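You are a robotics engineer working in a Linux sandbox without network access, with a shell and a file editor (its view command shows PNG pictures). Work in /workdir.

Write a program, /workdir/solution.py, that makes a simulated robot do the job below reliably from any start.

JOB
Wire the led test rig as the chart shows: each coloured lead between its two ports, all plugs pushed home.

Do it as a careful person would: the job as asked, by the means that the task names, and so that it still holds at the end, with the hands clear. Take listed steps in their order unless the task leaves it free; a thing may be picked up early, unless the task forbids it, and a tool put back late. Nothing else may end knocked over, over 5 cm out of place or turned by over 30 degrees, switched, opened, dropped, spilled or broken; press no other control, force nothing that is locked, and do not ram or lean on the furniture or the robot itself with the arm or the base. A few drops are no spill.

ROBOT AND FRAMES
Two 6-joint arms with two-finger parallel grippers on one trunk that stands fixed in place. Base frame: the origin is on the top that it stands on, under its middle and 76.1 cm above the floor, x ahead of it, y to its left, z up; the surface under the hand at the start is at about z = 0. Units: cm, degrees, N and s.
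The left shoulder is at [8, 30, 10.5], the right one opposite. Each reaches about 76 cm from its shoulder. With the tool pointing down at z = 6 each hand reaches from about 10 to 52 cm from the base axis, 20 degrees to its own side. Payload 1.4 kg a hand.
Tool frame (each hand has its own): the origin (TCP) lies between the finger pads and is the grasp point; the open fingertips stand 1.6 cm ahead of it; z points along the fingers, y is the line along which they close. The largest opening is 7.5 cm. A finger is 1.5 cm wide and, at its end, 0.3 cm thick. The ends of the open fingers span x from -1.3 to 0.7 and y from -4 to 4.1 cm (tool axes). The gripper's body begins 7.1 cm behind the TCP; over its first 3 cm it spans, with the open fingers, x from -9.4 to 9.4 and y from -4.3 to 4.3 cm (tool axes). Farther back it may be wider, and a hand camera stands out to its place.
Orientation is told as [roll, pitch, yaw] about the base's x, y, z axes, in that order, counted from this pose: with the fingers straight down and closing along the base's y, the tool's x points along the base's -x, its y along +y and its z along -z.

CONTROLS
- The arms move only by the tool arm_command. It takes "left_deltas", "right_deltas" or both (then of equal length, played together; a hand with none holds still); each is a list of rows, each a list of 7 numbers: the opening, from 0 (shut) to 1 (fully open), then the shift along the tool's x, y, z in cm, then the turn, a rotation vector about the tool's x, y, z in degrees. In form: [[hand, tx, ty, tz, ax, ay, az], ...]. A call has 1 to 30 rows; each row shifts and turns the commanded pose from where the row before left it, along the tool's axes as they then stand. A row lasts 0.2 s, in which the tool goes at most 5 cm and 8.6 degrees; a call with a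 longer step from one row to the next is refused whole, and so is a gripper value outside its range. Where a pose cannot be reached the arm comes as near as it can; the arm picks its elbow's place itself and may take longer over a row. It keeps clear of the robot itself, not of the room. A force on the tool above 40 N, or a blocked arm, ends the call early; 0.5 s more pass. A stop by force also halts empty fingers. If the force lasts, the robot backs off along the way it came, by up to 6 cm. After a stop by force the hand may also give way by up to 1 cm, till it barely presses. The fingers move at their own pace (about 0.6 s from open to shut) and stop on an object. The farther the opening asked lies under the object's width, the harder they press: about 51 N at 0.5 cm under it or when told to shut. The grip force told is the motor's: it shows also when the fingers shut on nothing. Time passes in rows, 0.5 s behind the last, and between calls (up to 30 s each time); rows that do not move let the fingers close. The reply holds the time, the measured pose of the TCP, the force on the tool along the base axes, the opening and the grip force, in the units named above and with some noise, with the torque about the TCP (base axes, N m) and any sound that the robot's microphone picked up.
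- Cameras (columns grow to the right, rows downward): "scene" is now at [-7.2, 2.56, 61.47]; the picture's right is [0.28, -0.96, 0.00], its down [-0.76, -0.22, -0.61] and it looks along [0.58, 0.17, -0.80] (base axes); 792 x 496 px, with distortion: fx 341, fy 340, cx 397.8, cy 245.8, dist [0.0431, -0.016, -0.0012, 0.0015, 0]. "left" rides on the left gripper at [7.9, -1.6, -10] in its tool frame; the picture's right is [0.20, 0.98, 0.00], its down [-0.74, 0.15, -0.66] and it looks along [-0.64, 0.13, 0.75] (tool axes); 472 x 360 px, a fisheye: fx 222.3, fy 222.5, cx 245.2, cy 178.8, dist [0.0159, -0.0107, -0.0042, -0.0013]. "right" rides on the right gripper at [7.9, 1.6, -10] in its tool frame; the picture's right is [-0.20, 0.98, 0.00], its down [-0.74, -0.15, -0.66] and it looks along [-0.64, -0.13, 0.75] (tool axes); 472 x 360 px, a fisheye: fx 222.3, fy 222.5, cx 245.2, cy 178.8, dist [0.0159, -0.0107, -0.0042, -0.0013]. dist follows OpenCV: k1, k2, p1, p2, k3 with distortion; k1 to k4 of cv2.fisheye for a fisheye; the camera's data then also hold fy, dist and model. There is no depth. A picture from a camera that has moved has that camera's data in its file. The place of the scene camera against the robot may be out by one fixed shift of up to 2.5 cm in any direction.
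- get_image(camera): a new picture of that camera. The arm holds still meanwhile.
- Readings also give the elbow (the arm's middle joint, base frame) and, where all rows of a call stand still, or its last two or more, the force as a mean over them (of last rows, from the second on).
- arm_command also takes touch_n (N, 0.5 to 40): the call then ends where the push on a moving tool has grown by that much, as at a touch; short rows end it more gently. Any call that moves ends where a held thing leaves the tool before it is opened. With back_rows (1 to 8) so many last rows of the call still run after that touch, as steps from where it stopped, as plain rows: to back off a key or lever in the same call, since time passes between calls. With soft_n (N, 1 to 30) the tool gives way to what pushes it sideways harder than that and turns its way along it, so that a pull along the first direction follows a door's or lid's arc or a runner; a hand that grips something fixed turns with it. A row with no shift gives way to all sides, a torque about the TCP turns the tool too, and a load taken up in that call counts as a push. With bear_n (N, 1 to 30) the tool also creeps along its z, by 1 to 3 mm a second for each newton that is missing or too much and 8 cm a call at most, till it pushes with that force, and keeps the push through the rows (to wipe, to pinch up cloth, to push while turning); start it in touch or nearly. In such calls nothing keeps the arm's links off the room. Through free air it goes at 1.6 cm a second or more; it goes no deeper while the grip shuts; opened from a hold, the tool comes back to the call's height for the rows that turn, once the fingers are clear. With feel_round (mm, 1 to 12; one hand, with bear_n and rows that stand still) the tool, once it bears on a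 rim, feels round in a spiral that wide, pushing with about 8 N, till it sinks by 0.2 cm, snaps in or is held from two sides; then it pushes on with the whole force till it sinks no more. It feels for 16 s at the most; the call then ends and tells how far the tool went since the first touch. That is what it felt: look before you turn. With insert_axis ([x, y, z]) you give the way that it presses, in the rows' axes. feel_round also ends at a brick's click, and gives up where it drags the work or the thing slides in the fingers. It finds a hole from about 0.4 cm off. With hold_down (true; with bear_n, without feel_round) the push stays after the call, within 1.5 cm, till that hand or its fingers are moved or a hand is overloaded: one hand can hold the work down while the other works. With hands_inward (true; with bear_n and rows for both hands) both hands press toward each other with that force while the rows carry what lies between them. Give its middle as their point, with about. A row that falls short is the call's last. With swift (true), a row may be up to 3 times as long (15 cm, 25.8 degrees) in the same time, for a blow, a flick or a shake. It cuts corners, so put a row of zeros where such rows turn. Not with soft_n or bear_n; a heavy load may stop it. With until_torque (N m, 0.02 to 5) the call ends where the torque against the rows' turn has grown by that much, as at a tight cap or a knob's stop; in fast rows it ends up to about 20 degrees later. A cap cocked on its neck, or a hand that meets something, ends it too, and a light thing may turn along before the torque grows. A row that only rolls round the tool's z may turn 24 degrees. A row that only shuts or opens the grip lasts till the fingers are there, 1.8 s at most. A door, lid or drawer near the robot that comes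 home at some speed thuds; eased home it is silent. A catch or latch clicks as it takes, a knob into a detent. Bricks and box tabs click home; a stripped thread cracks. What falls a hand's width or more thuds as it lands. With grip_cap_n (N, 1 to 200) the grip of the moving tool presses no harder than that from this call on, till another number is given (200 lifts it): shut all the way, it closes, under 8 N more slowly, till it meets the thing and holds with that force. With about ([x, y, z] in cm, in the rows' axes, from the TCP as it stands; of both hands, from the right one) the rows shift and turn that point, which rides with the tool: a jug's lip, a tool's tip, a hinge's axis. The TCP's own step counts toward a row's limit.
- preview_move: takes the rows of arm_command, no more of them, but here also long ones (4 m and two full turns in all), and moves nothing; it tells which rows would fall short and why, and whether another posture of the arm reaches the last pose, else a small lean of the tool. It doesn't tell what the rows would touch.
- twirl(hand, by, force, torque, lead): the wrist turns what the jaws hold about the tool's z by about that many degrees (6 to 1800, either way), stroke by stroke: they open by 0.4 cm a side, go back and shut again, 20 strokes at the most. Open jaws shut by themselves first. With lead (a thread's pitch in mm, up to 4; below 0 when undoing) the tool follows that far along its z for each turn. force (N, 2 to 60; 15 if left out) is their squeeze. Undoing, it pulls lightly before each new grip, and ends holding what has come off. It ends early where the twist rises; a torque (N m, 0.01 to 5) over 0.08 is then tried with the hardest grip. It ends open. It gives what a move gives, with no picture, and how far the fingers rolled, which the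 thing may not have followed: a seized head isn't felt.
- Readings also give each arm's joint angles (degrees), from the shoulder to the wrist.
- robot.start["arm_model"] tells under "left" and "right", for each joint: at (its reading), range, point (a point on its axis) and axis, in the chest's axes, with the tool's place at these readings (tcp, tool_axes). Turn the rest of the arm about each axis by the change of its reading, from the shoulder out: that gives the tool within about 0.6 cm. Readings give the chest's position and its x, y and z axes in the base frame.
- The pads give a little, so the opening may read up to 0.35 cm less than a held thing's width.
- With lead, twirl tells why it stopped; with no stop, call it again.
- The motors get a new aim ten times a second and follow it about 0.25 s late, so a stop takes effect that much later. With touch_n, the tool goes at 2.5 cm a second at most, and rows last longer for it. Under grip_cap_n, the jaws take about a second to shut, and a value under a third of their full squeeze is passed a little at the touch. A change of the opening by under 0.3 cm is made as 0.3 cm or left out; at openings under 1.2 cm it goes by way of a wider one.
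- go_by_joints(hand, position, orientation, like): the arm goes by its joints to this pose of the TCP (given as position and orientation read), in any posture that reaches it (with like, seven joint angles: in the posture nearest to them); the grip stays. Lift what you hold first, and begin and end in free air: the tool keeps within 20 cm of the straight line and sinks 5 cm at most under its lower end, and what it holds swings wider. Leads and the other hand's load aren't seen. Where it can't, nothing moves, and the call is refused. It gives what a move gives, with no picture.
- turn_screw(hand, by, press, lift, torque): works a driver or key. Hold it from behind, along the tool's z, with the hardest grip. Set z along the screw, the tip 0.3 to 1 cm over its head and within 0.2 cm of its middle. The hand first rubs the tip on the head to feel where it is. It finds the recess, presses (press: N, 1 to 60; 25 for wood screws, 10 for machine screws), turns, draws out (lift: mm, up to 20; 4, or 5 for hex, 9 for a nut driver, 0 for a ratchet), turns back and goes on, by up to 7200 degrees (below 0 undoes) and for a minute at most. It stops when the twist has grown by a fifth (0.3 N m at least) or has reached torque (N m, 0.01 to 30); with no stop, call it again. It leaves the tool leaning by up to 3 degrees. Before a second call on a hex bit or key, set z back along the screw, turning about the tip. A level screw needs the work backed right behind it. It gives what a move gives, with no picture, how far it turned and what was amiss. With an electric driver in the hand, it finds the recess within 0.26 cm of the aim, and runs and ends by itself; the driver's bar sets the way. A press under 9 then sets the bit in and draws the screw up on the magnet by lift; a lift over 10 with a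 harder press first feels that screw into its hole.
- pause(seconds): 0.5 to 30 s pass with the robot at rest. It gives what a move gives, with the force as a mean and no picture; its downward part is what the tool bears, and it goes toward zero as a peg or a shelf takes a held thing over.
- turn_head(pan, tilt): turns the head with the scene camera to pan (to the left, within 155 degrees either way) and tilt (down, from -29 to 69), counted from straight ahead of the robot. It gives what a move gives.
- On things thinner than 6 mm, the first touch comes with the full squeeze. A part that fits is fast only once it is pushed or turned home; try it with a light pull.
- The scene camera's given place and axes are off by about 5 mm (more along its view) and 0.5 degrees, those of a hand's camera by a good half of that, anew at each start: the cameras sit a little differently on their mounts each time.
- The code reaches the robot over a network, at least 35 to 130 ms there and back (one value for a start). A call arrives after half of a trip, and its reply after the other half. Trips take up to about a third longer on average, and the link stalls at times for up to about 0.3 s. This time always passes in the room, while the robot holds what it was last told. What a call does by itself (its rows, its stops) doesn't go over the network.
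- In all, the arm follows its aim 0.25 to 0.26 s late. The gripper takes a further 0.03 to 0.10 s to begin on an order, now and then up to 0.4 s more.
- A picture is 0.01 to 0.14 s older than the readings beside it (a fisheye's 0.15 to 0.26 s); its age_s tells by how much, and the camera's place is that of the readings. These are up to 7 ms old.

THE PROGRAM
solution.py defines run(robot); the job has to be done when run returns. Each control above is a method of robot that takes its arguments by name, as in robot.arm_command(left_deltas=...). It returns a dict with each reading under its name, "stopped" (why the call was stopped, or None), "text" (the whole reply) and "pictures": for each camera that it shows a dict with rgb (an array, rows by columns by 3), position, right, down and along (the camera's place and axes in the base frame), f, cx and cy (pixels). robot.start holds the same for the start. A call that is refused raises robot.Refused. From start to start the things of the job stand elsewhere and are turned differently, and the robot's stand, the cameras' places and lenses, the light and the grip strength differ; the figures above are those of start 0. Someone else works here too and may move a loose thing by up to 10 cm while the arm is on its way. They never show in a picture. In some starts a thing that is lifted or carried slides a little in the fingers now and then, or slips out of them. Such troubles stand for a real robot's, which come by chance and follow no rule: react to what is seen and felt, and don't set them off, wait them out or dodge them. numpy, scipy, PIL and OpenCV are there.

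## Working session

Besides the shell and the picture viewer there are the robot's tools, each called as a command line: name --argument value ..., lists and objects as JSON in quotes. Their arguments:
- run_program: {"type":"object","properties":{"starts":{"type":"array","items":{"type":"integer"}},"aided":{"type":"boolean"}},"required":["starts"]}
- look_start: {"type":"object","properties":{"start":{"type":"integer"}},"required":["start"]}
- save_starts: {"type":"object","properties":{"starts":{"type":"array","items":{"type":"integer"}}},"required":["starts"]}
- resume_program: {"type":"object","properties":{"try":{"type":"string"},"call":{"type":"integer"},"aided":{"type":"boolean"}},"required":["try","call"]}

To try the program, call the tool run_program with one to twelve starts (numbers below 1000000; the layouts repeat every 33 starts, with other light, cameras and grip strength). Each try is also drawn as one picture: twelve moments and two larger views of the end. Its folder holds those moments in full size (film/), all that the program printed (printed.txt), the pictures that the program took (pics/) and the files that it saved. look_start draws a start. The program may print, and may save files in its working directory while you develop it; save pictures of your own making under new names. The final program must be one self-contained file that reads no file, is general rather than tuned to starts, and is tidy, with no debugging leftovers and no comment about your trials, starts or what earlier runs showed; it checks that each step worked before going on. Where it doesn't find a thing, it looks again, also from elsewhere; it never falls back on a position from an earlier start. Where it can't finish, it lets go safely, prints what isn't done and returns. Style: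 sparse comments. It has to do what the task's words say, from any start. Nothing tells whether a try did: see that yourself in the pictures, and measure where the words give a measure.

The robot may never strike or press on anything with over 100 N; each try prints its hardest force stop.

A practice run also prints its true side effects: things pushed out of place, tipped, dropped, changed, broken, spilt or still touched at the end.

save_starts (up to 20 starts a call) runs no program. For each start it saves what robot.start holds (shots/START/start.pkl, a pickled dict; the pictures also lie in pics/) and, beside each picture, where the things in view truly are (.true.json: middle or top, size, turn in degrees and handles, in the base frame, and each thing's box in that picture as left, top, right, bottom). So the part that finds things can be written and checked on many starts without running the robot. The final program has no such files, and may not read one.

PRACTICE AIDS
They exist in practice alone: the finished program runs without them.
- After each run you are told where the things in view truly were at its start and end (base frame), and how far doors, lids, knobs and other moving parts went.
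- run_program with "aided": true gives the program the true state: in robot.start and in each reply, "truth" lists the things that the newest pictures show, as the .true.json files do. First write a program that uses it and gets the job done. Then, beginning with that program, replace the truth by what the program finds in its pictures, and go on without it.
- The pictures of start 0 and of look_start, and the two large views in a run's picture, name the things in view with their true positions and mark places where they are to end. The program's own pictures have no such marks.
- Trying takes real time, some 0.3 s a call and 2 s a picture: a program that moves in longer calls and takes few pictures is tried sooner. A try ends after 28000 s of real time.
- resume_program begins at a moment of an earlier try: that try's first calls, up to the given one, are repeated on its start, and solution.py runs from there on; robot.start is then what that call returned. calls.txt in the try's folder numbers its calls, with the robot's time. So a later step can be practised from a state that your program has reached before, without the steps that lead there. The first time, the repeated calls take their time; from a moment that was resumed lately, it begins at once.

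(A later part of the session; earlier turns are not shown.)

```bash
cd /workdir && ls runs/ | tail; ls runs/013_start7; cat runs/013_start7/notes.txt | cut -c1-200
```

```text
011_start30
011_start7
012_start0
012_start23
012_start30
012_start7
013_start0
013_start13
013_start30
013_start7
calls.txt
film
film.png
log.pkl
notes.txt
pics
printed.txt
solution.py
17 t25 loose red [-10.52  17.45   0.64  35.45   0.  ] [-13.53  21.16   0.64  33.39   0.  ]
19 t28 pick red 2 [-13.66  20.96   0.57  31.99  -0.39] 0.64 15
21 t30 pick red 0 [-13.55  21.05   0.49  32.76  -1.1 ] 0.5 15
25 t34 down red [-14.59  20.75   1.66  32.63   0.08] [ 1.15 -0.28 -1.19  1.27 -1.67] 0.54 [-2.   0.8  9.3]
27 t35 shut red [ 1.05  0.   -1.15  0.   -0.54] 1.15
29 t39 near red 0 [-2.76 -0.04 -0.75] [-0.   -1.25] true [39.3 25.5  3.5  0.  89. ] F [-0.4 -1.2  1.4] 14
31 t41 aim red 0 [-1.02 -0.23 -0.19] [-0.14 -0.29] true [40.8 25.4  3.9  0.  90. ] F [-3.2 -0.4 -0.4] 12
34 t43 aim red 0 [-0.43  0.11 -0.18] [0.32 0.74] true [41.4 25.7  3.9  1.  91. ] F [-0.8  0.8 -1. ] 11
37 t46 aim red 0 [-0.2   0.07  0.  ] [0.37 1.36] true [41.6 25.6  4.   1.  91. ] F [0. 0. 0.] 11
38 t47 poke red 0 [ 0.16  0.08 -0.48] [0.32 0.59] true [42.  25.6  3.6  1.  91. ] F [-2.9  1.4 -0.5] 11
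39 t48 lean red 0 [ 0.26  0.19 -0.19] [0.4  0.55] true [42.  25.6  3.8  0.  90. ] F [-3.2 -1.  -3.2] 11
40 t54 spiral red 0 [0.57 0.01 0.05] [0.15 0.84] true [42.3 25.6  4.   0.  91. ] F [-0.4  0.2 -5.5] 11
41 t55 push4 red 0 [ 1.09  0.16 -0.09] [ 0.15 -0.16] true [42.8 25.6  4.   0.  90. ] F [-9.5 -0.3  1. ] 11
42 t57 push8 red 0 [1.23 0.19 0.02] [0.31 0.14] true [42.9 25.6  4.   0.  90. ] F [-14.    1.5   0.7] 11
43 t58 push12 red 0 [1.35 0.23 0.08] [0.28 0.34] true [42.9 25.6  4.   0.  90. ] F [-15.    0.5  -1.5] 11
44 t59 push16 red 0 [1.49 0.26 0.15] [0.45 0.54] true [43.  25.6  4.   0.  90. ] F [-17.3   2.   -1.2] 11
45 t59 pushed red 0 [ 1.26  0.01 -0.08] [-0.13 -0.05] true [43.  25.6  4.   0.  90. ] F [-17.3   2.   -1.2] 11
46 t61 eased red 0 [ 0.94 -0.11 -0.33] [-0.3  -0.85] true [43.  25.6  4.   0.  90. ] F [0.  0.  1.8] 11
49 t64 left red 0 [-1.51  0.04  0.    0.58  0.07] 0.82 true [42.9 25.6  4.   0.  91. ]
51 t67 loose red [ -6.74  17.76   0.64 -37.54   0.  ]
53 t70 pick red 2 [ -6.8   17.67   0.58 -41.87  -0.15] 0.63 18
55 t72 pick red 0 [ -6.66  17.58   0.5  -41.06  -0.86] 0.59 11
59 t76 down red [ -7.36  18.32   1.67 -41.36   0.14] [ 1.09 -0.04 -1.17  0.89 -0.85] 0.66 [-5.5  1.6 10.9]
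61 t77 shut red [ 0.82 -0.   -1.23  0.   -0.64] 1.15
63 t81 near red 2 [-2.68  0.1  -0.93] [-0.71 -0.57] true [39.3 14.6  3.4 -1.  91. ] F [0.5 0.6 1.5] 15
65 t83 aim red 2 [-0.83 -0.36  0.13] [-0.21  0.71] true [40.9 14.4  4.2  0.  92. ] F [-3.4  1.7 -0.8] 17
68 t85 aim red 2 [-0.42  0.09 -0.11] [0.3  1.37] true [41.4 14.7  4.   0.  92. ] F [ 0.9  0.4 -0.1] 17
71 t88 aim red 2 [-0.31  0.04 -0.03] [0.28 1.66] true [41.5 14.6  4.   0.  93. ] F [-0.6  0.4 -1.1] 17
72 t89 poke red 2 [ 0.42  0.15 -0.13] [-0.07  0.91] true [42.2 14.6  4.   0.  92. ] F [-3.2  1.4 -0.5] 17
73 t90 push4 red 2 [ 1.13  0.25 -0.15] [-0.29 -0.11] true [42.8 14.6  4.  -1.  91. ] F [-8.9  2.  -0.4] 17
74 t92 push8 red 2 [ 1.31  0.26 -0.08] [ 0.11 -0.01] true [42.9 14.6  4.  -1.  91. ] F [-12.    2.7  -1.4] 17
75 t93 push12 red 2 [1.44 0.27 0.  ] [0.34 0.19] true [42.9 14.6  4.   0.  91. ] F [-15.1   3.7  -0.8] 17
76 t94 push16 red 2 [1.59 0.34 0.08] [0.4  0.49] true [43.  14.6  4.   0.  91. ] F [-17.9   3.4  -0.7] 17
77 t94 pushed red 2 [ 1.17 -0.02 -0.17] [-0.28 -0.28] true [43.  14.6  4.   0.  91. ] F [-17.9   3.4  -0.7] 16
78 t96 eased red 2 [ 0.82 -0.18 -0.42] [-0.67 -1.08] true [43.  14.6  4.   0.  91. ] F [-1.  -0.1  0.6] 16
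81 t99 left red 2 [-1.52  0.02 -0.01 -0.42  0.32] 0.74 true [42.9 14.6  4.   0.  91. ]
83 t102 loose black [-4.96 27.55  0.64 -0.54  0.  ] [-32.81  49.78   0.64 118.85   0.  ]
85 t106 pick black 2 [-4.86 27.72  0.63  2.49 -0.94] 0.47 19
87 t107 pick black 0 [-4.62 27.73  0.57  3.27 -1.37] 0.39 12
90 t110 down black [-5.77 27.81  1.72  3.19  0.08] [ 1.13 -0.12 -1.17  1.16 -1.44] 0.41 [-5.5  1.3  9.9]
92 t112 shut black [ 0.55  0.   -1.23  0.   -0.98] 1.15
94 t116 near black 5 [-2.54  0.12 -0.86] [-0.1  -0.43] true [39.7 -0.4  3.4  0.  91. ] F [-0.5  1.   1.3] 22
96 t118 aim black 5 [-0.89 -0.46  0.58] [-0.16  0.94] true [41.2 -0.8  4.7 -1.  92. ] F [-4.2  3.3 -1.9] 25
99 t120 aim black 5 [-0.38 -0.04  0.03] [-0.33  0.74] true [41.7 -0.4  4.2 -1.  92. ] F [-1.8  1.7  1.2] 24
100 t122 poke black 5 [ 0.14  0.07 -0.17] [-0.98 -0.61] true [42.2 -0.3  4.  -1.  91. ] F [-0.7  1.1 -1.2] 24
101 t123 lean black 5 [ 0.33  0.07 -0.21] [0.22 0.33] true [42.3 -0.4  3.9  0.  92. ] F [-5.8  4.7 -2.8] 24
102 t129 spiral black 5 [ 0.41  0.08 -0.19] [0.32 0.23] true [42.4 -0.4  3.9  0.  92. ] F [-5.2  2.8 -1.9] 24
103 t130 push4 black 5 [ 0.85  0.16 -0.21] [-0.29 -1.08] true [42.8 -0.4  4.  -1.  90. ] F [-8.7  4.4 -1.4] 24
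104 t131 push8 black 5 [ 1.04  0.24 -0.14] [-0.13 -0.78] true [42.9 -0.4  4.  -1.  90. ] F [-11.8   3.9   0.3] 24
105 t132 push12 black 5 [ 1.22  0.33 -0.1 ] [ 0.13 -0.47] true [42.9 -0.4  4.  -1.  91. ] F [-14.1   3.6  -0.6] 24
106 t134 push16 black 5 [ 1.34  0.36 -0.02] [ 0.3  -0.27] true [43.  -0.4  4.  -1.  91. ] F [-14.9   1.3  -1.3] 24
107 t134 pushed black 5 [ 0.87 -0.01 -0.24] [-0.72 -0.87] true [43.  -0.4  4.  -1.  91. ] F [-14.9   1.3  -1.3] 22
108 t135 eased black 5 [ 0.48 -0.31 -0.41] [-1.47 -1.49] true [43.  -0.4  4.  -1.  91. ] F [ 0.5 -2.7  1.9] 22
111 t139 left black 5 [-1.31  0.02  0.01 -1.    0.21] 0.42 true [42.9 -0.4  4.  -1.  91. ]
113 t142 loose black [-32.67  49.67   0.64 117.77   0.  ]
115 t148 pick black 2 [-33.28  49.77   0.75 115.5   -0.09] nan 0
117 t150 pick black 0 [-33.28  49.77   0.75 115.52  -0.09] 0. 0
119 t152 down black [-32.79  48.88   3.65 115.48   0.52] [ 0.99  0.13 -2.9   0.07 -0.61] 0. [ 2.7 -0.5  2.4]
121 t154 shut black [ 1.02  0.   -2.91  0.   -0.31] 0.
124 t162 left black 1 [-1.5   0.01  0.01  0.24  1.92] 0.18 true [41.6 24.6  0.7 52.  90. ]
126 t164 loose orange [-12.58   7.77   0.64 -30.85   0.  ] [-11.33  13.57   0.64 -34.36   0.  ]
128 t168 pick orange 2 [-11.36  13.4    0.59 -38.52  -0.33] 0.52 24
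130 t169 pick orange 0 [-11.27  13.32   0.59 -39.    -0.61] 0.49 20
132 t171 down orange [-11.92  14.12   1.74 -39.36   0.49] [ 0.99 -0.19 -1.14  2.45 -0.75] 0.49 [-3.8  2.5  9.5]
134 t173 shut orange [ 0.63 -0.   -1.08  0.   -1.81] 1.15
136 t176 near orange 3 [-2.54 -0.57 -0.48] [-1.38  0.47] true [39.5  9.9  3.6 -1.  91. ] F [-1.  -1.6  1.9] 16
138 t178 aim orange 3 [-0.6  -0.66  0.74] [-0.32  1.89] true [41.3  9.8  4.6  0.  92. ] F [-4.1  1.  -0.6] 16
141 t180 aim orange 3 [-0.53 -0.5   0.14] [-0.97  1.  ] true [41.4  9.9  4.1 -1.  91. ] F [-1.9 -0.9  1. ] 17
144 t183 aim orange 3 [-0.48 -0.45  0.06] [-0.98  0.53] true [41.5 10.   4.  -1.  91. ] F [-0.3 -2.3 -0.5] 16
147 t185 aim orange 3 [-0.5  -0.42  0.03] [-0.97  0.36] true [41.5 10.   4.  -1.  91. ] F [-0.8 -1.2 -1.2] 16
150 t188 poke orange 3 [ 0.08 -0.36 -0.21] [-1.29 -0.26] true [42.  10.   3.9 -1.  90. ] F [-4.3  2.  -0.1] 16
151 t190 lean orange 3 [ 0.11 -0.47 -0.04] [-0.92  0.05] true [42.   9.9  4.  -1.  90. ] F [-7.2  3.9 -1.3] 16
152 t196 spiral orange 3 [ 0.14 -0.61  0.11] [-0.89  0.25] true [42.   9.8  4.  -1.  91. ] F [-2.8  1.  -2.1] 16
154 t197 aim orange 3 [-0.97 -0.28  0.06] [-0.5   0.47] true [41.  10.1  4.1  0.  91. ] F [ 3.5 -3.8 -1.5] 16
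157 t199 aim orange 3 [-0.33 -0.39  0.27] [-0.56  2.04] true [41.6 10.   4.2  0.  92. ] F [ 0.1 -1.6  0.6] 16
160 t202 aim orange 3 [-0.43 -0.38 -0.03] [-0.95  0.56] true [41.5 10.1  4.  -1.  91. ] F [ 0.7 -1.7  0. ] 16
163 t204 aim orange 3 [-0.44 -0.38 -0.02] [-0.93  0.55] true [41.5 10.1  4.  -1.  91. ] F [ 1.  -2.2 -1.3] 16
166 t207 poke orange 3 [ 0.07 -0.46 -0.25] [-0.82  0.56] true [42.  10.   3.8 -1.  91. ] F [-6.5  2.4 -0.6] 16
167 t208 lean orange 3 [ 0.16 -0.37  0.06] [0.15 0.46] true [42. 10.  4.  0. 91.] F [-6.5 -1.7 -3. ] 16
168 t214 spiral orange 3 [ 0.15 -0.55  0.06] [-0.79  0.34] true [42.   9.9  4.  -1.  91. ] F [-3.   0.3 -3.8] 16
170 t216 aim orange 3 [-0.93 -0.3   0.13] [-0.57  0.49] true [41.  10.1  4.1  0.  91. ] F [ 4.  -2.8  0. ] 17
173 t218 aim orange 3 [-0.42 -0.36  0.18] [-0.48  1.67] true [41.6 10.1  4.1  0.  92. ] F [-0.8 -0.7 -1.5] 16
176 t220 aim orange 3 [-0.47 -0.38  0.  ] [-0.8   0.84] true [41.5 10.1  4.  -1.  91. ] F [ 0.1 -1.8 -0.7] 16
179 t223 aim orange 3 [-0.46 -0.34  0.02] [-0.7   0.83] true [41.5 10.1  4.  -1.  91. ] F [-0.6 -1.4 -0.6] 16
182 t226 poke orange 3 [ 0.08 -0.14 -0.32] [-0.72 -0.08] true [42.  10.2  3.7 -1.  90. ] F [-6.6  1.8 -0.5] 16
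183 t227 lean orange 3 [ 0.16 -0.19 -0.09] [-0.33  0.33] true [42.  10.2  3.8  0.  91. ] F [-3.9  1.  -4.4] 16
184 t233 spiral orange 3 [ 0.48 -0.04  0.12] [0.4  0.73] true [42.4 10.4  4.   0.  91. ] F [-2.4  1.4 -4. ] 16
185 t234 push4 orange 3 [ 0.94  0.11 -0.02] [-0.4  -0.81] true [42.8 10.4  4.   0.  89. ] F [-10.5   1.7   0.7] 16
186 t236 push8 orange 3 [1.11 0.11 0.08] [-0.17 -0.5 ] true [42.9 10.4  4.   0.  90. ] F [-12.3   3.    0.5] 16
187 t237 push12 orange 3 [1.27 0.17 0.11] [ 0.13 -0.09] true [42.9 10.4  4.   0.  90. ] F [-16.    2.1   0.1] 16
188 t238 push16 orange 3 [1.81 0.21 0.17] [0.55 0.81] true [43.4 10.4  4.   0.  91. ] F [-20.2   4.1   1.9] 16
189 t238 pushed orange 3 [ 1.43 -0.03 -0.02] [-0.01  0.02] true [43.4 10.4  4.   0.  91. ] F [-20.2   4.1   1.9] 14
190 t240 eased orange 3 [ 1.07 -0.28 -0.17] [-0.67 -0.58] true [43.4 10.4  4.   0.  91. ] F [ 1.2 -1.2 -0.1] 14
193 t244 left orange 3 [-1.33 -0.05  0.02  0.82  1.03] 0.45 true [43.4 10.4  4.   0.  90. ]
195 t247 loose orange [-11.89   6.9    0.64 -51.24   0.  ]
197 t250 pick orange 2 [-11.81   6.76   0.59 -57.45  -0.37] 0.66 12
199 t252 pick orange 0 [-11.67   6.55   0.58 -58.5   -0.65] 0.55 5
203 t256 down orange [-12.42   7.82   1.65 -58.55  -1.12] [ 1.52 -0.18 -1.15 -0.49 -0.32] 0.57 [-2.4  6.8 15.6]
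205 t259 shut orange [ 0.76 -0.   -1.22 -0.   -0.9 ] 1.15
207 t264 near orange 4 [-2.36  0.74 -1.02] [ 0.44 -0.17] true [40.   4.4  3.3  1.  92. ] F [ 0.1 -1.8  1.4] 15
209 t265 aim orange 4 [-0.56  0.49  0.18] [1.34 0.56] true [41.7  4.3  4.4  2.  92. ] F [-3.5  3.6 -0.7] 18
212 t268 aim orange 4 [-0.33  0.05 -0.1 ] [-0.24  0.65] true [41.9  3.8  4.2  1.  92. ] F [ 0.1 -0.2 -0.5] 18
214 t269 aim orange 4 [-0.26 -0.02 -0.04] [-0.51  0.82] true [42.   3.8  4.2  0.  93. ] F [-1.   0.6  0. ] 19
215 t270 poke orange 4 [ 0.04  0.04 -0.34] [-1.11 -0.84] true [42.2  3.8  4.  -1.  91. ] F [-1.2 -1.1 -0.1] 19
216 t272 lean orange 4 [ 0.1   0.05 -0.35] [-0.04  0.42] true [42.3  3.8  3.9  0.  92. ] F [-5.4  4.3 -2.5] 19
217 t277 spiral orange 4 [ 0.26  0.   -0.29] [0.4  0.32] true [42.5  3.8  3.9  1.  92. ] F [-3.7  2.8 -4.1] 19
219 t279 aim orange 4 [-0.8   0.18 -0.07] [0.57 0.6 ] true [41.4  4.   4.2  1.  92. ] F [ 3.3 -3.3 -0.6] 20
222 t281 aim orange 4 [-0.59 -0.17  0.04] [-0.37  0.79] true [41.7  3.7  4.3  0.  93. ] F [ 0.5 -0.6  0. ] 19
225 t283 aim orange 4 [-0.24 -0.21  0.17] [-0.24  1.09] true [42.   3.6  4.4  1.  93. ] F [ 0.3 -1.3  1.2] 19
227 t285 aim orange 4 [-0.45 -0.03  0.01] [-0.07  0.56] true [41.8  3.8  4.2  1.  92. ] F [ 0.2 -0.8 -0.5] 20
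228 t286 poke orange 4 [-0.07  0.21 -0.1 ] [-0.38  0.76] true [42.   3.9  4.2  0.  92. ] F [-4.3  0.7  2.8] 20
229 t287 lean orange 4 [ 0.27  0.18 -0.35] [ 0.37 -0.05] true [42.3  3.8  3.9  1.  92. ] F [-6.6  3.4 -2.6] 20
230 t293 spiral orange 4 [ 0.38  0.16 -0.27] [0.43 0.46] true [42.4  3.8  3.9  1.  92. ] F [-3.6  3.3 -2.6] 20
232 t294 aim orange 4 [-0.84  0.18 -0.06] [0.49 0.66] true [41.4  4.   4.2  1.  92. ] F [ 4.  -2.7 -0.1] 20
235 t297 aim orange 4 [-0.38  0.16  0.09] [0.33 1.19] true [41.9  4.   4.3  1.  93. ] F [ 1.  -1.  -0.7] 19
237 t298 aim orange 4 [-0.47  0.03  0.03] [-0.5   0.82] true [41.8  3.9  4.3  0.  92. ] F [ 0.9  0.2 -0.3] 19
238 t300 poke orange 4 [ 0.09  0.15 -0.43] [-0.75  0.28] true [42.2  3.8  3.9  0.  92. ] F [-4.9  1.3  2.2] 19
239 t301 lean orange 4 [ 0.21  0.15 -0.32] [0.01 0.11] true [42.3  3.8  3.9  0.  92. ] F [-5.7  3.9 -2.7] 19
240 t307 spiral orange 4 [ 0.25  0.15 -0.28] [0.37 0.61] true [42.4  3.8  3.9  1.  92. ] F [-4.   2.8 -4.6] 19
243 t311 left orange 4 [-1.53 -0.    0.   -0.2   0.03] 0. true [ 41.8   2.7   1.  -15.   69. ]
245 t314 loose blue [-6.65  0.79  0.64  3.05  0.  ] [-6.39 -3.81  0.64  3.3   0.  ]
247 t317 pick blue 2 [-6.83  0.8   0.57  4.1  -0.53] 0.53 30
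249 t319 pick blue 0 [-6.64  0.83  0.53  3.1  -1.01] 0.45 24
253 t323 down blue [-7.89  0.51  1.76  3.54 -0.58] [ 1.37  0.22 -1.23 -2.06 -1.36] 0.47 [-3.  -1.4  7.9]
255 t324 shut blue [ 1.16 -0.   -1.23 -0.   -0.31] 1.15
257 t327 near blue 7 [-3.01 -0.31 -0.85] [-0.13 -0.48] true [38.8 -9.   3.4  0.  90. ] F [-0.1  1.5  1.3] 27
259 t329 aim blue 7 [-0.9   0.16  0.09] [-0.11  0.47] true [40.8 -8.6  4.2  0.  91. ] F [-3.9 -2.6 -1.5] 29
262 t332 aim blue 7 [-0.36 -0.06 -0.06] [0.28 0.74] true [41.3 -8.9  4.1  0.  91. ] F [-1.1  1.   0. ] 27
263 t333 poke blue 7 [ 0.41 -0.11 -0.25] [0.09 0.74] true [42.  -8.9  3.8  0.  91. ] F [-4.4 -1.3 -1.8] 27
264 t334 push4 blue 7 [ 1.23  0.02 -0.13] [ 0.34 -0.4 ] true [42.8 -8.8  4.   0.  90. ] F [-10.   -2.5  -0.4] 27
265 t336 push8 blue 7 [ 1.4   0.05 -0.06] [ 0.22 -0.09] true [42.9 -8.8  4.   1.  90. ] F [-6.9  1.3  1.1] 27
266 t337 push12 blue 7 [ 1.53  0.06 -0.03] [-0.    0.21] true [42.9 -8.8  4.   1.  90. ] F [-10.5   2.2   0.8] 27
267 t338 push16 blue 7 [1.61 0.07 0.02] [-0.18  0.41] true [43.  -8.8  4.   1.  90. ] F [-13.6   1.   -1.5] 27
268 t338 pushed blue 7 [ 1.31  0.03 -0.17] [ 0.66 -0.19] true [43.  -8.8  4.   1.  90. ] F [-13.6   1.   -1.5] 21
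269 t340 eased blue 7 [ 1.02 -0.01 -0.31] [ 1.42 -0.6 ] true [43.  -8.8  4.   1.  90. ] F [0.  0.8 1.1] 21
272 t343 left blue 7 [-1.89  0.02  0.   -0.42  0.89] 0.5 true [42.9 -8.8  4.   0.  91. ]
274 t346 loose blue [-2.96 -5.17  0.64 13.23  0.  ]
276 t350 pick blue 2 [-3.28 -5.18  0.65 13.73 -0.3 ] 0.52 30
278 t351 pick blue 0 [-3.24 -5.17  0.65 13.76 -0.43] 0.51 21
282 t355 down blue [-4.27 -5.48  1.73 14.08 -0.28] [ 1.1   0.02 -1.06 -0.13 -0.57] 0.42 [-5.4 -3.1 11.4]
284 t356 shut blue [ 0.51 -0.   -1.06 -0.   -1.05] 1.15
286 t360 near blue 10 [-2.82 -0.3  -0.99] [-0.01 -1.11] true [ 39.7 -23.9   3.3   0.   90. ] F [0.3 1.6 2.4] 14
288 t362 aim blue 10 [-0.68  0.01 -0.11] [0.07 0.25] true [ 41.6 -23.6   4.    0.   91. ] F [-4.2  1.  -0.8] 14
291 t364 aim blue 10 [-0.28  0.03 -0.06] [0.25 0.44] true [ 42.  -23.6   4.    1.   91. ] F [-2.2  1.  -0.8] 14
292 t365 poke blue 10 [ 0.09  0.06 -0.12] [ 0.11 -0.5 ] true [ 42.4 -23.6   4.    0.   91. ] F [-8.2 -0.3  3.1] 14
293 t366 lean blue 10 [ 0.2   0.11 -0.08] [ 0.16 -0.17] true [ 42.4 -23.6   4.    1.   91. ] F [-0.7  2.9  0.7] 14
294 t372 spiral blue 10 [ 0.53  0.04 -0.04] [0.44 0.86] true [ 42.8 -23.6   3.9   1.   92. ] F [-2.7  1.  -5.8] 14
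295 t374 push4 blue 10 [ 0.78  0.06 -0.06] [ 0.44 -1.08] true [ 43.  -23.6   4.    1.   90. ] F [-15.    0.3   5.7] 14
296 t375 push8 blue 10 [0.9  0.1  0.01] [ 0.37 -0.88] true [ 43.  -23.6   4.    1.   90. ] F [-17.8   0.9   4.6] 14
297 t376 push12 blue 10 [1.37 0.12 0.06] [ 0.25 -0.06] true [ 43.4 -23.6   4.    1.   91. ] F [-19.8   2.5   4.6] 14
298 t378 push16 blue 10 [1.43 0.12 0.11] [0.11 0.14] true [ 43.4 -23.6   4.    1.   91. ] F [-23.9   1.2   6.1] 14
299 t378 pushed blue 10 [ 1.11  0.02 -0.11] [ 0.6  -0.67] true [ 43.4 -23.6   4.    1.   91. ] F [-23.9   1.2   6.1] 12
300 t380 eased blue 10 [ 0.75  0.08 -0.37] [ 1.24 -1.49] true [ 43.4 -23.6   4.    1.   91. ] F [-2.4 -0.9  1.6] 12
303 t384 left blue 10 [-1.45  0.01 -0.    0.59  0.28] 0.48 true [ 43.4 -23.6   4.    0.   91. ]
305 t386 loose yellow [-14.67  -8.69   0.64 -22.77   0.  ] [-17.03 -10.86   0.64 -23.11   0.  ]
307 t389 pick yellow 2 [-16.93 -10.68   0.59 -18.7   -0.36] 0.54 13
309 t390 pick yellow 0 [-16.84 -10.65   0.61 -19.21  -0.55] 0.48 13
311 t392 down yellow [-17.84 -10.6    1.77 -18.64  -0.01] [ 0.89  0.33 -1.11 -2.72 -0.78] 0.49 [-6.2 -0.7 14.2]
313 t394 shut yellow [ 0.77 -0.   -1.01 -0.   -0.55] 1.15
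315 t397 near yellow 9 [-2.65 -0.3  -1.27] [-0.22 -0.56] true [ 39.3 -19.7   2.8  -1.   90. ] F [0.3 1.1 1.6] 17
317 t399 aim yellow 9 [-0.64 -0.02 -0.25] [0.25 0.24] true [ 41.2 -19.5   3.7   0.   90. ] F [-3.4  0.2 -1. ] 18
319 t400 aim yellow 9 [-0.54 -0.05 -0.18] [0.3 0.5] true [ 41.5 -19.5   3.9   0.   91. ] F [-2.  -0.2  0.1] 18
322 t403 aim yellow 9 [-0.21 -0.19  0.07] [0.18 1.41] true [ 41.7 -19.6   4.    0.   92. ] F [-1.1  0.   0.1] 18
325 t405 aim yellow 9 [-0.45 -0.01 -0.11] [0.64 0.73] true [ 41.4 -19.5   3.8   0.   91. ] F [-1.   0.4  0.1] 18
327 t407 poke yellow 9 [ 0.15 -0.24 -0.71] [-0.31  0.06] true [ 42.  -19.7   3.2   0.   90. ] F [-5.2 -1.  -0.9] 18
328 t409 lean yellow 9 [ 0.2  -0.18 -0.45] [-0.25 -0.5 ] true [ 42.  -19.7   3.5   0.   89. ] F [-4.8  0.1 -3.7] 18
329 t414 spiral yellow 9 [ 0.22 -0.19 -0.26] [ 0.17 -0.37] true [ 42.  -19.7   3.7   0.   90. ] F [-5.   0.5 -3.8] 18
331 t416 aim yellow 9 [-0.63 -0.27 -0.04] [-0.19  0.01] true [ 41.3 -19.7   3.9   0.   90. ] F [ 4.2  0.4 -0.6] 18
334 t418 aim yellow 9 [-0.23 -0.11 -0.16] [-0.1   0.61] true [ 41.7 -19.5   3.8   0.   91. ] F [ 1.4 -0.3 -1.6] 18
337 t420 aim yellow 9 [-0.07 -0.05 -0.02] [-0.1   0.98] true [ 41.8 -19.5   3.9   0.   91. ] F [-0.4  0.4 -0.7] 18
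338 t422 poke yellow 9 [ 0.43 -0.02  0.02] [0.05 0.74] true [ 42.3 -19.4   3.9   0.   91. ] F [-7.8 -1.3  1.8] 18
339 t423 push4 yellow 9 [1.06 0.03 0.06] [ 0.51 -0.64] true [ 42.8 -19.4   4.    1.   90. ] F [-10.9  -1.    1.3] 18
340 t424 push8 yellow 9 [1.2  0.07 0.1 ] [ 0.33 -0.32] true [ 42.9 -19.4   4.    1.   90. ] F [-11.1   0.8   4.6] 18
341 t426 push12 yellow 9 [1.73 0.06 0.15] [0.06 0.69] true [ 43.4 -19.4   4.    1.   90. ] F [-14.2   1.1   4.9] 18
342 t427 push16 yellow 9 [1.77 0.09 0.2 ] [0.09 0.8 ] true [ 43.4 -19.4   4.    1.   90. ] F [-17.5   1.    1.9] 18
343 t427 pushed yellow 9 [1.51 0.04 0.02] [0.57 0.29] true [ 43.4 -19.4   4.    1.   90. ] F [-17.5   1.    1.9] 15
344 t428 eased yellow 9 [ 1.26 -0.01 -0.15] [ 1.02 -0.33] true [ 43.4 -19.4   4.    1.   90. ] F [-2.2 -1.4  1.6] 15
347 t432 left yellow 9 [-1.62  0.02 -0.    0.32  0.32] 0.71 true [ 43.4 -19.4   4.    0.   90. ]
349 t435 loose yellow [-10.34  -5.55   0.64  28.18   0.  ]
351 t438 pick yellow 2 [-10.28  -5.08   0.62  32.73  -0.78] 0.47 26
353 t440 pick yellow 0 [-10.05  -4.89   0.67  33.33  -1.44] 0.48 16
356 t442 down yellow [-10.06  -5.     2.1   33.51   1.77] [ 0.03  0.19 -1.27  1.29 -3.79] 0.43 [-2.6 -1.4  8.6]
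358 t444 shut yellow [-0.18 -0.   -1.23  0.   -2.53] 1.15
360 t448 near yellow 6 [-2.49 -0.44 -1.08] [ 0.04 -1.05] true [40.1 -4.9  3.  -2.  89. ] F [-0.4 -0.9  2.2] 21
362 t449 aim yellow 6 [-0.85  0.2   0.28] [0.31 0.63] true [41.6 -4.4  4.1 -1.  90. ] F [-4.2 -3.  -1.1] 18
364 t451 aim yellow 6 [-0.54  0.03  0.01] [0.02 1.32] true [41.9 -4.7  3.8 -2.  91. ] F [-1.5 -1.6  0.1] 18
365 t452 poke yellow 6 [-0.33  0.06  0.03] [ 1.98 -0.38] true [42.  -4.7  3.9  1.  89. ] F [-5.6  0.1  5. ] 18
366 t453 lean yellow 6 [0.13 0.15 0.19] [0.64 0.21] true [42.5 -4.6  4.  -1.  90. ] F [-7.7 -4.5 -0.1] 18
367 t459 spiral yellow 6 [0.52 0.08 0.23] [0.15 0.8 ] true [42.8 -4.6  4.  -1.  91. ] F [-4.1  2.1 -2. ] 18
368 t460 push4 yellow 6 [0.62 0.14 0.17] [ 1.07 -1.54] true [42.9 -4.6  4.1  0.  88. ] F [-13.6  -3.1   2.2] 18
369 t462 push8 yellow 6 [0.8  0.16 0.2 ] [ 0.93 -1.24] true [43.  -4.6  4.1  0.  88. ] F [-12.6   0.    5.5] 18
370 t463 push12 yellow 6 [1.28 0.17 0.21] [ 0.42 -0.35] true [43.4 -4.6  4.   0.  89. ] F [-15.5   2.    5.1] 18
371 t464 push16 yellow 6 [1.35 0.15 0.26] [ 0.29 -0.25] true [43.4 -4.6  4.   0.  90. ] F [-19.2   1.4   5.5] 18
372 t464 pushed yellow 6 [1.   0.08 0.08] [ 1.13 -0.76] true [43.4 -4.6  4.   0.  90. ] F [-19.2   1.4   5.5] 12
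373 t466 eased yellow 6 [ 0.66  0.04 -0.03] [ 1.86 -1.16] true [43.4 -4.6  4.   0.  90. ] F [-1.  -0.3  0.3] 12
376 t470 left yellow 6 [-1.66  0.04  0.   -1.25  1.19] 0.65 true [43.4 -4.6  4.   0.  90. ]
378 t473 loose green [-15.85 -20.76   0.64  -9.34   0.  ] [-14.94 -16.16   0.64 -11.59   0.  ]
380 t475 pick green 2 [-15.85 -20.62   0.54 -14.89  -1.02] 0.33 15
382 t477 pick green 0 [-15.66 -20.7    0.49 -14.29  -1.94] 0.32 11
385 t480 down green [-16.64 -20.73   1.79 -13.99  -0.55] [ 0.99  0.21 -1.3  -0.22 -2.33] 0.43 [-8.6  0.9 18.1]
387 t481 shut green [ 0.3  -0.   -1.24 -0.   -1.64] 1.15
389 t484 near green 12 [-2.62 -0.27 -1.14] [-0.72 -0.64] true None F [0.4 0.3 2.6] 7
391 t486 aim green 12 [-0.59 -0.4   0.08] [-0.48  0.35] true None F [-3.6  0.3 -1.9] 9
394 t489 aim green 12 [-0.39  0.01 -0.36] [0.34 0.29] true None F [ 0.7  0.5 -1.3] 9
397 t491 aim green 12 [-0.35 -0.09 -0.05] [0.22 0.65] true None F [ 0.2  0.1 -0.1] 9
398 t491 aim green 12 [-0.34 -0.09 -0.05] [0.23 0.67] true None F [ 0.2  0.1 -0.1] 9
399 t492 poke green 12 [ 0.   -0.09 -0.37] [ 0.26 -0.19] true None F [-7.8  1.9  2. ] 9
400 t494 lean green 12 [ 0.24  0.09 -0.11] [0.46 0.25] true None F [-2.2  0.  -3.7] 9
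401 t500 spiral green 12 [ 0.53 -0.09 -0.11] [0.34 0.97] true None F [-0.6  2.3 -6.7] 9
402 t501 push4 green 12 [ 0.91  0.07 -0.13] [ 0.17 -0.92] true None F [-11.5   0.7   2.8] 9
403 t502 push8 green 12 [ 1.11  0.09 -0.08] [ 0.31 -0.53] true None F [-14.8   0.6   3.2] 9
404 t504 push12 green 12 [1.25 0.06 0.02] [ 0.21 -0.13] true None F [-16.3   0.8   2.5] 9
405 t505 push16 green 12 [1.72 0.07 0.08] [0.39 0.77] true None F [-22.6   1.7   1.8] 9
406 t505 pushed green 12 [ 1.35  0.01 -0.2 ] [ 0.29 -0.05] true None F [-22.6   1.7   1.8] 8
407 t507 eased green 12 [ 1.01  0.01 -0.49] [ 0.25 -0.95] true None F [-1.2 -0.4  2.5] 8
410 t511 left green 12 [-1.85 -0.1   0.01  0.41 -2.26] 0.23 true None
412 t513 loose green [-12.7  -16.06   0.64  50.48   0.  ]
414 t516 pick green 2 [-13.05 -15.98   0.55  55.23  -0.77] 0.34 7
416 t518 pick green 0 [-13.07 -15.76   0.58  54.4   -1.04] 0.21 0
419 t522 down green [-13.95 -16.71   1.63  53.65  -0.37] [ 1.23 -0.11 -1.19  0.24 -0.71] 0.21 [-7.1 -7.1 19.3]
421 t524 shut green [ 1.07  0.   -1.15  0.    0.28] 1.15
423 t529 near green 8 [-2.7  -0.46 -1.24] [ 0.18 -1.42] true None F [ 1.  -0.7  3.1] 13
425 t531 aim green 8 [-0.96 -0.33 -0.22] [-0.29 -0.41] true None F [-4.2 -2.3 -1.7] 16
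428 t533 aim green 8 [-0.52 -0.14 -0.22] [0.23 0.61] true None F [0.  0.2 0.4] 16
431 t535 aim green 8 [-0.35 -0.27 -0.09] [-0.25  1.  ] true None F [-0.5  0.4  0.9] 16
434 t538 aim green 8 [-0.3  -0.23 -0.07] [-0.19  1.19] true None F [ 0.   0.1 -1.1] 16
437 t541 poke green 8 [ 0.11 -0.23 -0.55] [-0.16  0.47] true None F [-6.2 -2.8 -1.3] 16
438 t542 lean green 8 [ 0.17 -0.23 -0.47] [-0.09 -0.75] true None F [-4.4 -0.8 -3.8] 16
439 t548 spiral green 8 [ 0.16 -0.28 -0.31] [-0.12 -0.37] true None F [-5.2  0.2 -4.1] 16
441 t549 aim green 8 [-0.9  -0.17 -0.26] [-0.1  -0.21] true None F [ 4.9 -0.3 -0.4] 15
444 t552 aim green 8 [-0.65 -0.08 -0.05] [0.3  0.47] true None F [-1.  -0.9  0.5] 16
447 t554 aim green 8 [-0.45 -0.11 -0.13] [0.1  0.77] true None F [-0.6  0.9  0.2] 16
450 t556 aim green 8 [-0.43 -0.12 -0.13] [0.22 0.84] true None F [-1.6 -0.2  0.2] 16
453 t560 poke green 8 [ 0.07 -0.08 -0.67] [0.12 0.02] true None F [-5.8 -2.5 -0.7] 16
454 t561 lean green 8 [ 0.15 -0.09 -0.58] [ 0.1 -0.7] true None F [-3.5  1.1 -3.9] 16
455 t567 spiral green 8 [ 0.15 -0.25 -0.18] [ 0.06 -0.21] true None F [-4.8  0.2 -3.6] 16
457 t568 aim green 8 [-0.98 -0.2  -0.23] [-0.02 -0.26] true None F [ 3.9  1.5 -0.3] 16
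460 t571 aim green 8 [-0.64 -0.2  -0.06] [-0.05  0.57] true None F [-0.6 -0.2 -0.5] 16
463 t573 aim green 8 [-0.59 -0.1  -0.02] [0.39 0.76] true None F [-0.2 -0.3 -1.6] 16
466 t576 aim green 8 [-0.48 -0.05 -0.06] [0.3  0.83] true None F [-2.5 -1.   0.9] 16
467 t577 poke green 8 [ 0.05 -0.08 -0.48] [-0.    0.29] true None F [-6.8 -2.4 -0.3] 16
468 t578 lean green 8 [ 0.09 -0.1  -0.39] [ 0.04 -0.64] true None F [-4.5 -0.1 -4.1] 16
469 t584 spiral green 8 [ 0.12 -0.2  -0.39] [ 0.15 -0.64] true None F [-3.8  0.1 -4. ] 16
472 t588 left green 8 [-1.56 -0.    0.    0.07 -0.04] -0. true None
474 t590 loose purple [ -5.9  -24.69   0.64  -9.16   0.  ] [ -5.19 -20.14   0.64  -8.88   0.  ]
476 t593 pick purple 2 [ -5.31 -20.03   0.6   -9.54  -0.83] 0.48 11
478 t594 pick purple 0 [ -5.35 -20.02   0.62 -10.23  -0.89] 0.49 0
480 t597 down purple [ -6.08 -20.01   1.72  -9.73  -0.11] [ 0.76  0.09 -1.08 -1.58 -1.3 ] 0.45 [-6.5 -1.4 14.7]
482 t599 shut purple [ 0.3  -0.   -1.08 -0.   -1.25] 1.15
484 t602 near purple 11 [-2.64  0.01 -1.08] [ 0.25 -0.69] true None F [0.  0.4 2.2] 8
486 t603 aim purple 11 [-0.24 -0.3   0.36] [-0.28  0.79] true None F [-3.7  0.6 -1.1] 11
489 t606 aim purple 11 [-0.37  0.09 -0.34] [ 0.65 -0.21] true None F [ 1.9  0.7 -2.1] 9
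492 t608 aim purple 11 [-0.13 -0.15 -0.01] [0.2  0.52] true None F [-2.5  0.5 -0.4] 10
494 t609 aim purple 11 [-0.13 -0.15 -0.  ] [0.2  0.48] true None F [ 0.1  0.6 -1.8] 10
497 t613 poke purple 11 [ 0.   -0.11 -0.13] [0.2 0.5] true None F [-9.2  0.6  6.6] 10
498 t614 lean purple 11 [ 0.04  0.14 -0.07] [ 0.41 -0.74] true None F [-10.1  -0.7   1.3] 10
499 t620 spiral purple 11 [ 0.65 -0.03  0.05] [0.39 1.09] true None F [-1.5  1.3 -6.5] 10
500 t621 push4 purple 11 [0.87 0.13 0.03] [ 0.61 -0.86] true None F [-12.7  -0.7   3.5] 10
501 t622 push8 purple 11 [ 1.07 -0.08  0.11] [ 0.08 -0.45] true None F [-15.    2.2   3.2] 10
502 t624 push12 purple 11 [1.56 0.04 0.17] [0.3  0.46] true None F [-16.    0.1   4.3] 10
503 t625 push16 purple 11 [1.61 0.   0.21] [0.1  0.56] true None F [-21.9   0.4   3.8] 10
504 t625 pushed purple 11 [ 1.25  0.03 -0.05] [ 0.46 -0.17] true None F [-21.9   0.4   3.8] 8
505 t627 eased purple 11 [ 0.93  0.01 -0.34] [ 0.73 -0.99] true None F [0.5 1.4 2.4] 8
508 t631 left purple 11 [-1.47 -0.01  0.02  0.45  1.54] 0.57 true None
510 t633 loose purple [ -3.7  -25.91   0.64  -4.4    0.  ]
512 t635 pick purple 2 [ -3.81 -25.81   0.54  -1.36  -0.95] 0.45 8
514 t637 pick purple 0 [ -3.53 -25.8    0.46  -5.09  -1.83] 0.35 5
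517 t640 down purple [ -4.35 -25.62   2.27  -4.84   1.29] [ 0.84 -0.19 -1.81 -1.15 -4.3 ] 0.41 [-9.4  2.2 14. ]
519 t642 shut purple [ 0.81  0.   -1.49 -0.   -1.2 ] 1.15
521 t646 near purple 13 [-2.89 -0.34 -1.14] [-0.35 -0.78] true None F [0.1 0.8 1.7] 6
523 t648 aim purple 13 [-0.75 -0.56  0.02] [-0.16  0.38] true None F [-3.6  0.7 -1.1] 7
526 t650 aim purple 13 [-0.41  0.06 -0.32] [0.44 0.75] true None F [ 0.7  0.9 -2.3] 7
529 t653 aim purple 13 [-0.24 -0.11 -0.06] [0.48 1.28] true None F [-0.6  1.  -0.1] 7
530 t653 aim purple 13 [-0.2  -0.12 -0.04] [0.5  1.32] true None F [-0.6  1.  -0.1] 7
532 t656 poke purple 13 [ 0.36 -0.23 -0.29] [-0.11  0.28] true None F [-6.   0.3 -0.7] 7
533 t658 lean purple 13 [ 0.39 -0.17  0.05] [0.17 0.72] true None F [ 0.2 -2.  -2.8] 7
534 t664 spiral purple 13 [ 0.37 -0.42  0.27] [-0.13  0.72] true None F [-4.3  2.  -2.9] 7
536 t665 aim purple 13 [-0.94 -0.33  0.03] [-0.22  0.41] true None F [ 4.  -0.9  0.3] 7
539 t668 aim purple 13 [-0.6  -0.03 -0.15] [1.07 0.86] true None F [ 0.1 -0.1 -1.5] 7
542 t670 aim purple 13 [-0.54 -0.03 -0.06] [0.71 1.18] true None F [ 0.3 -0.2 -1.8] 7
543 t672 poke purple 13 [ 0.39 -0.05 -0.19] [0.67 0.98] true None F [-2.   2.1  0.1] 7
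544 t673 lean purple 13 [ 0.62  0.1  -0.04] [0.73 0.91] true None F [-0.9 -1.4 -4. ] 7
545 t674 push4 purple 13 [ 1.25  0.13 -0.08] [ 0.32 -0.47] true None F [-10.1   0.9  -1. ] 7
546 t676 push8 purple 13 [ 1.34 -0.1  -0.  ] [0.16 0.04] true None F [-9.1  1.8  3.1] 7
547 t677 push12 purple 13 [1.57 0.1  0.08] [0.53 0.32] true None F [-15.2   0.1   0.1] 7
548 t678 push16 purple 13 [ 1.65 -0.05  0.13] [0.27 0.62] true None F [-15.    2.1   1. ] 7
549 t678 pushed purple 13 [ 1.32 -0.02 -0.1 ] [ 0.14 -0.03] true None F [-15.    2.1   1. ] 6
550 t680 eased purple 13 [ 1.37  0.11 -0.36] [ 0.31 -0.1 ] true None F [ 2.6 -1.6 -0.1] 6
553 t684 left purple 13 [-1.5   0.01 -0.04 -1.02 -3.8 ] 0.44 true None
```

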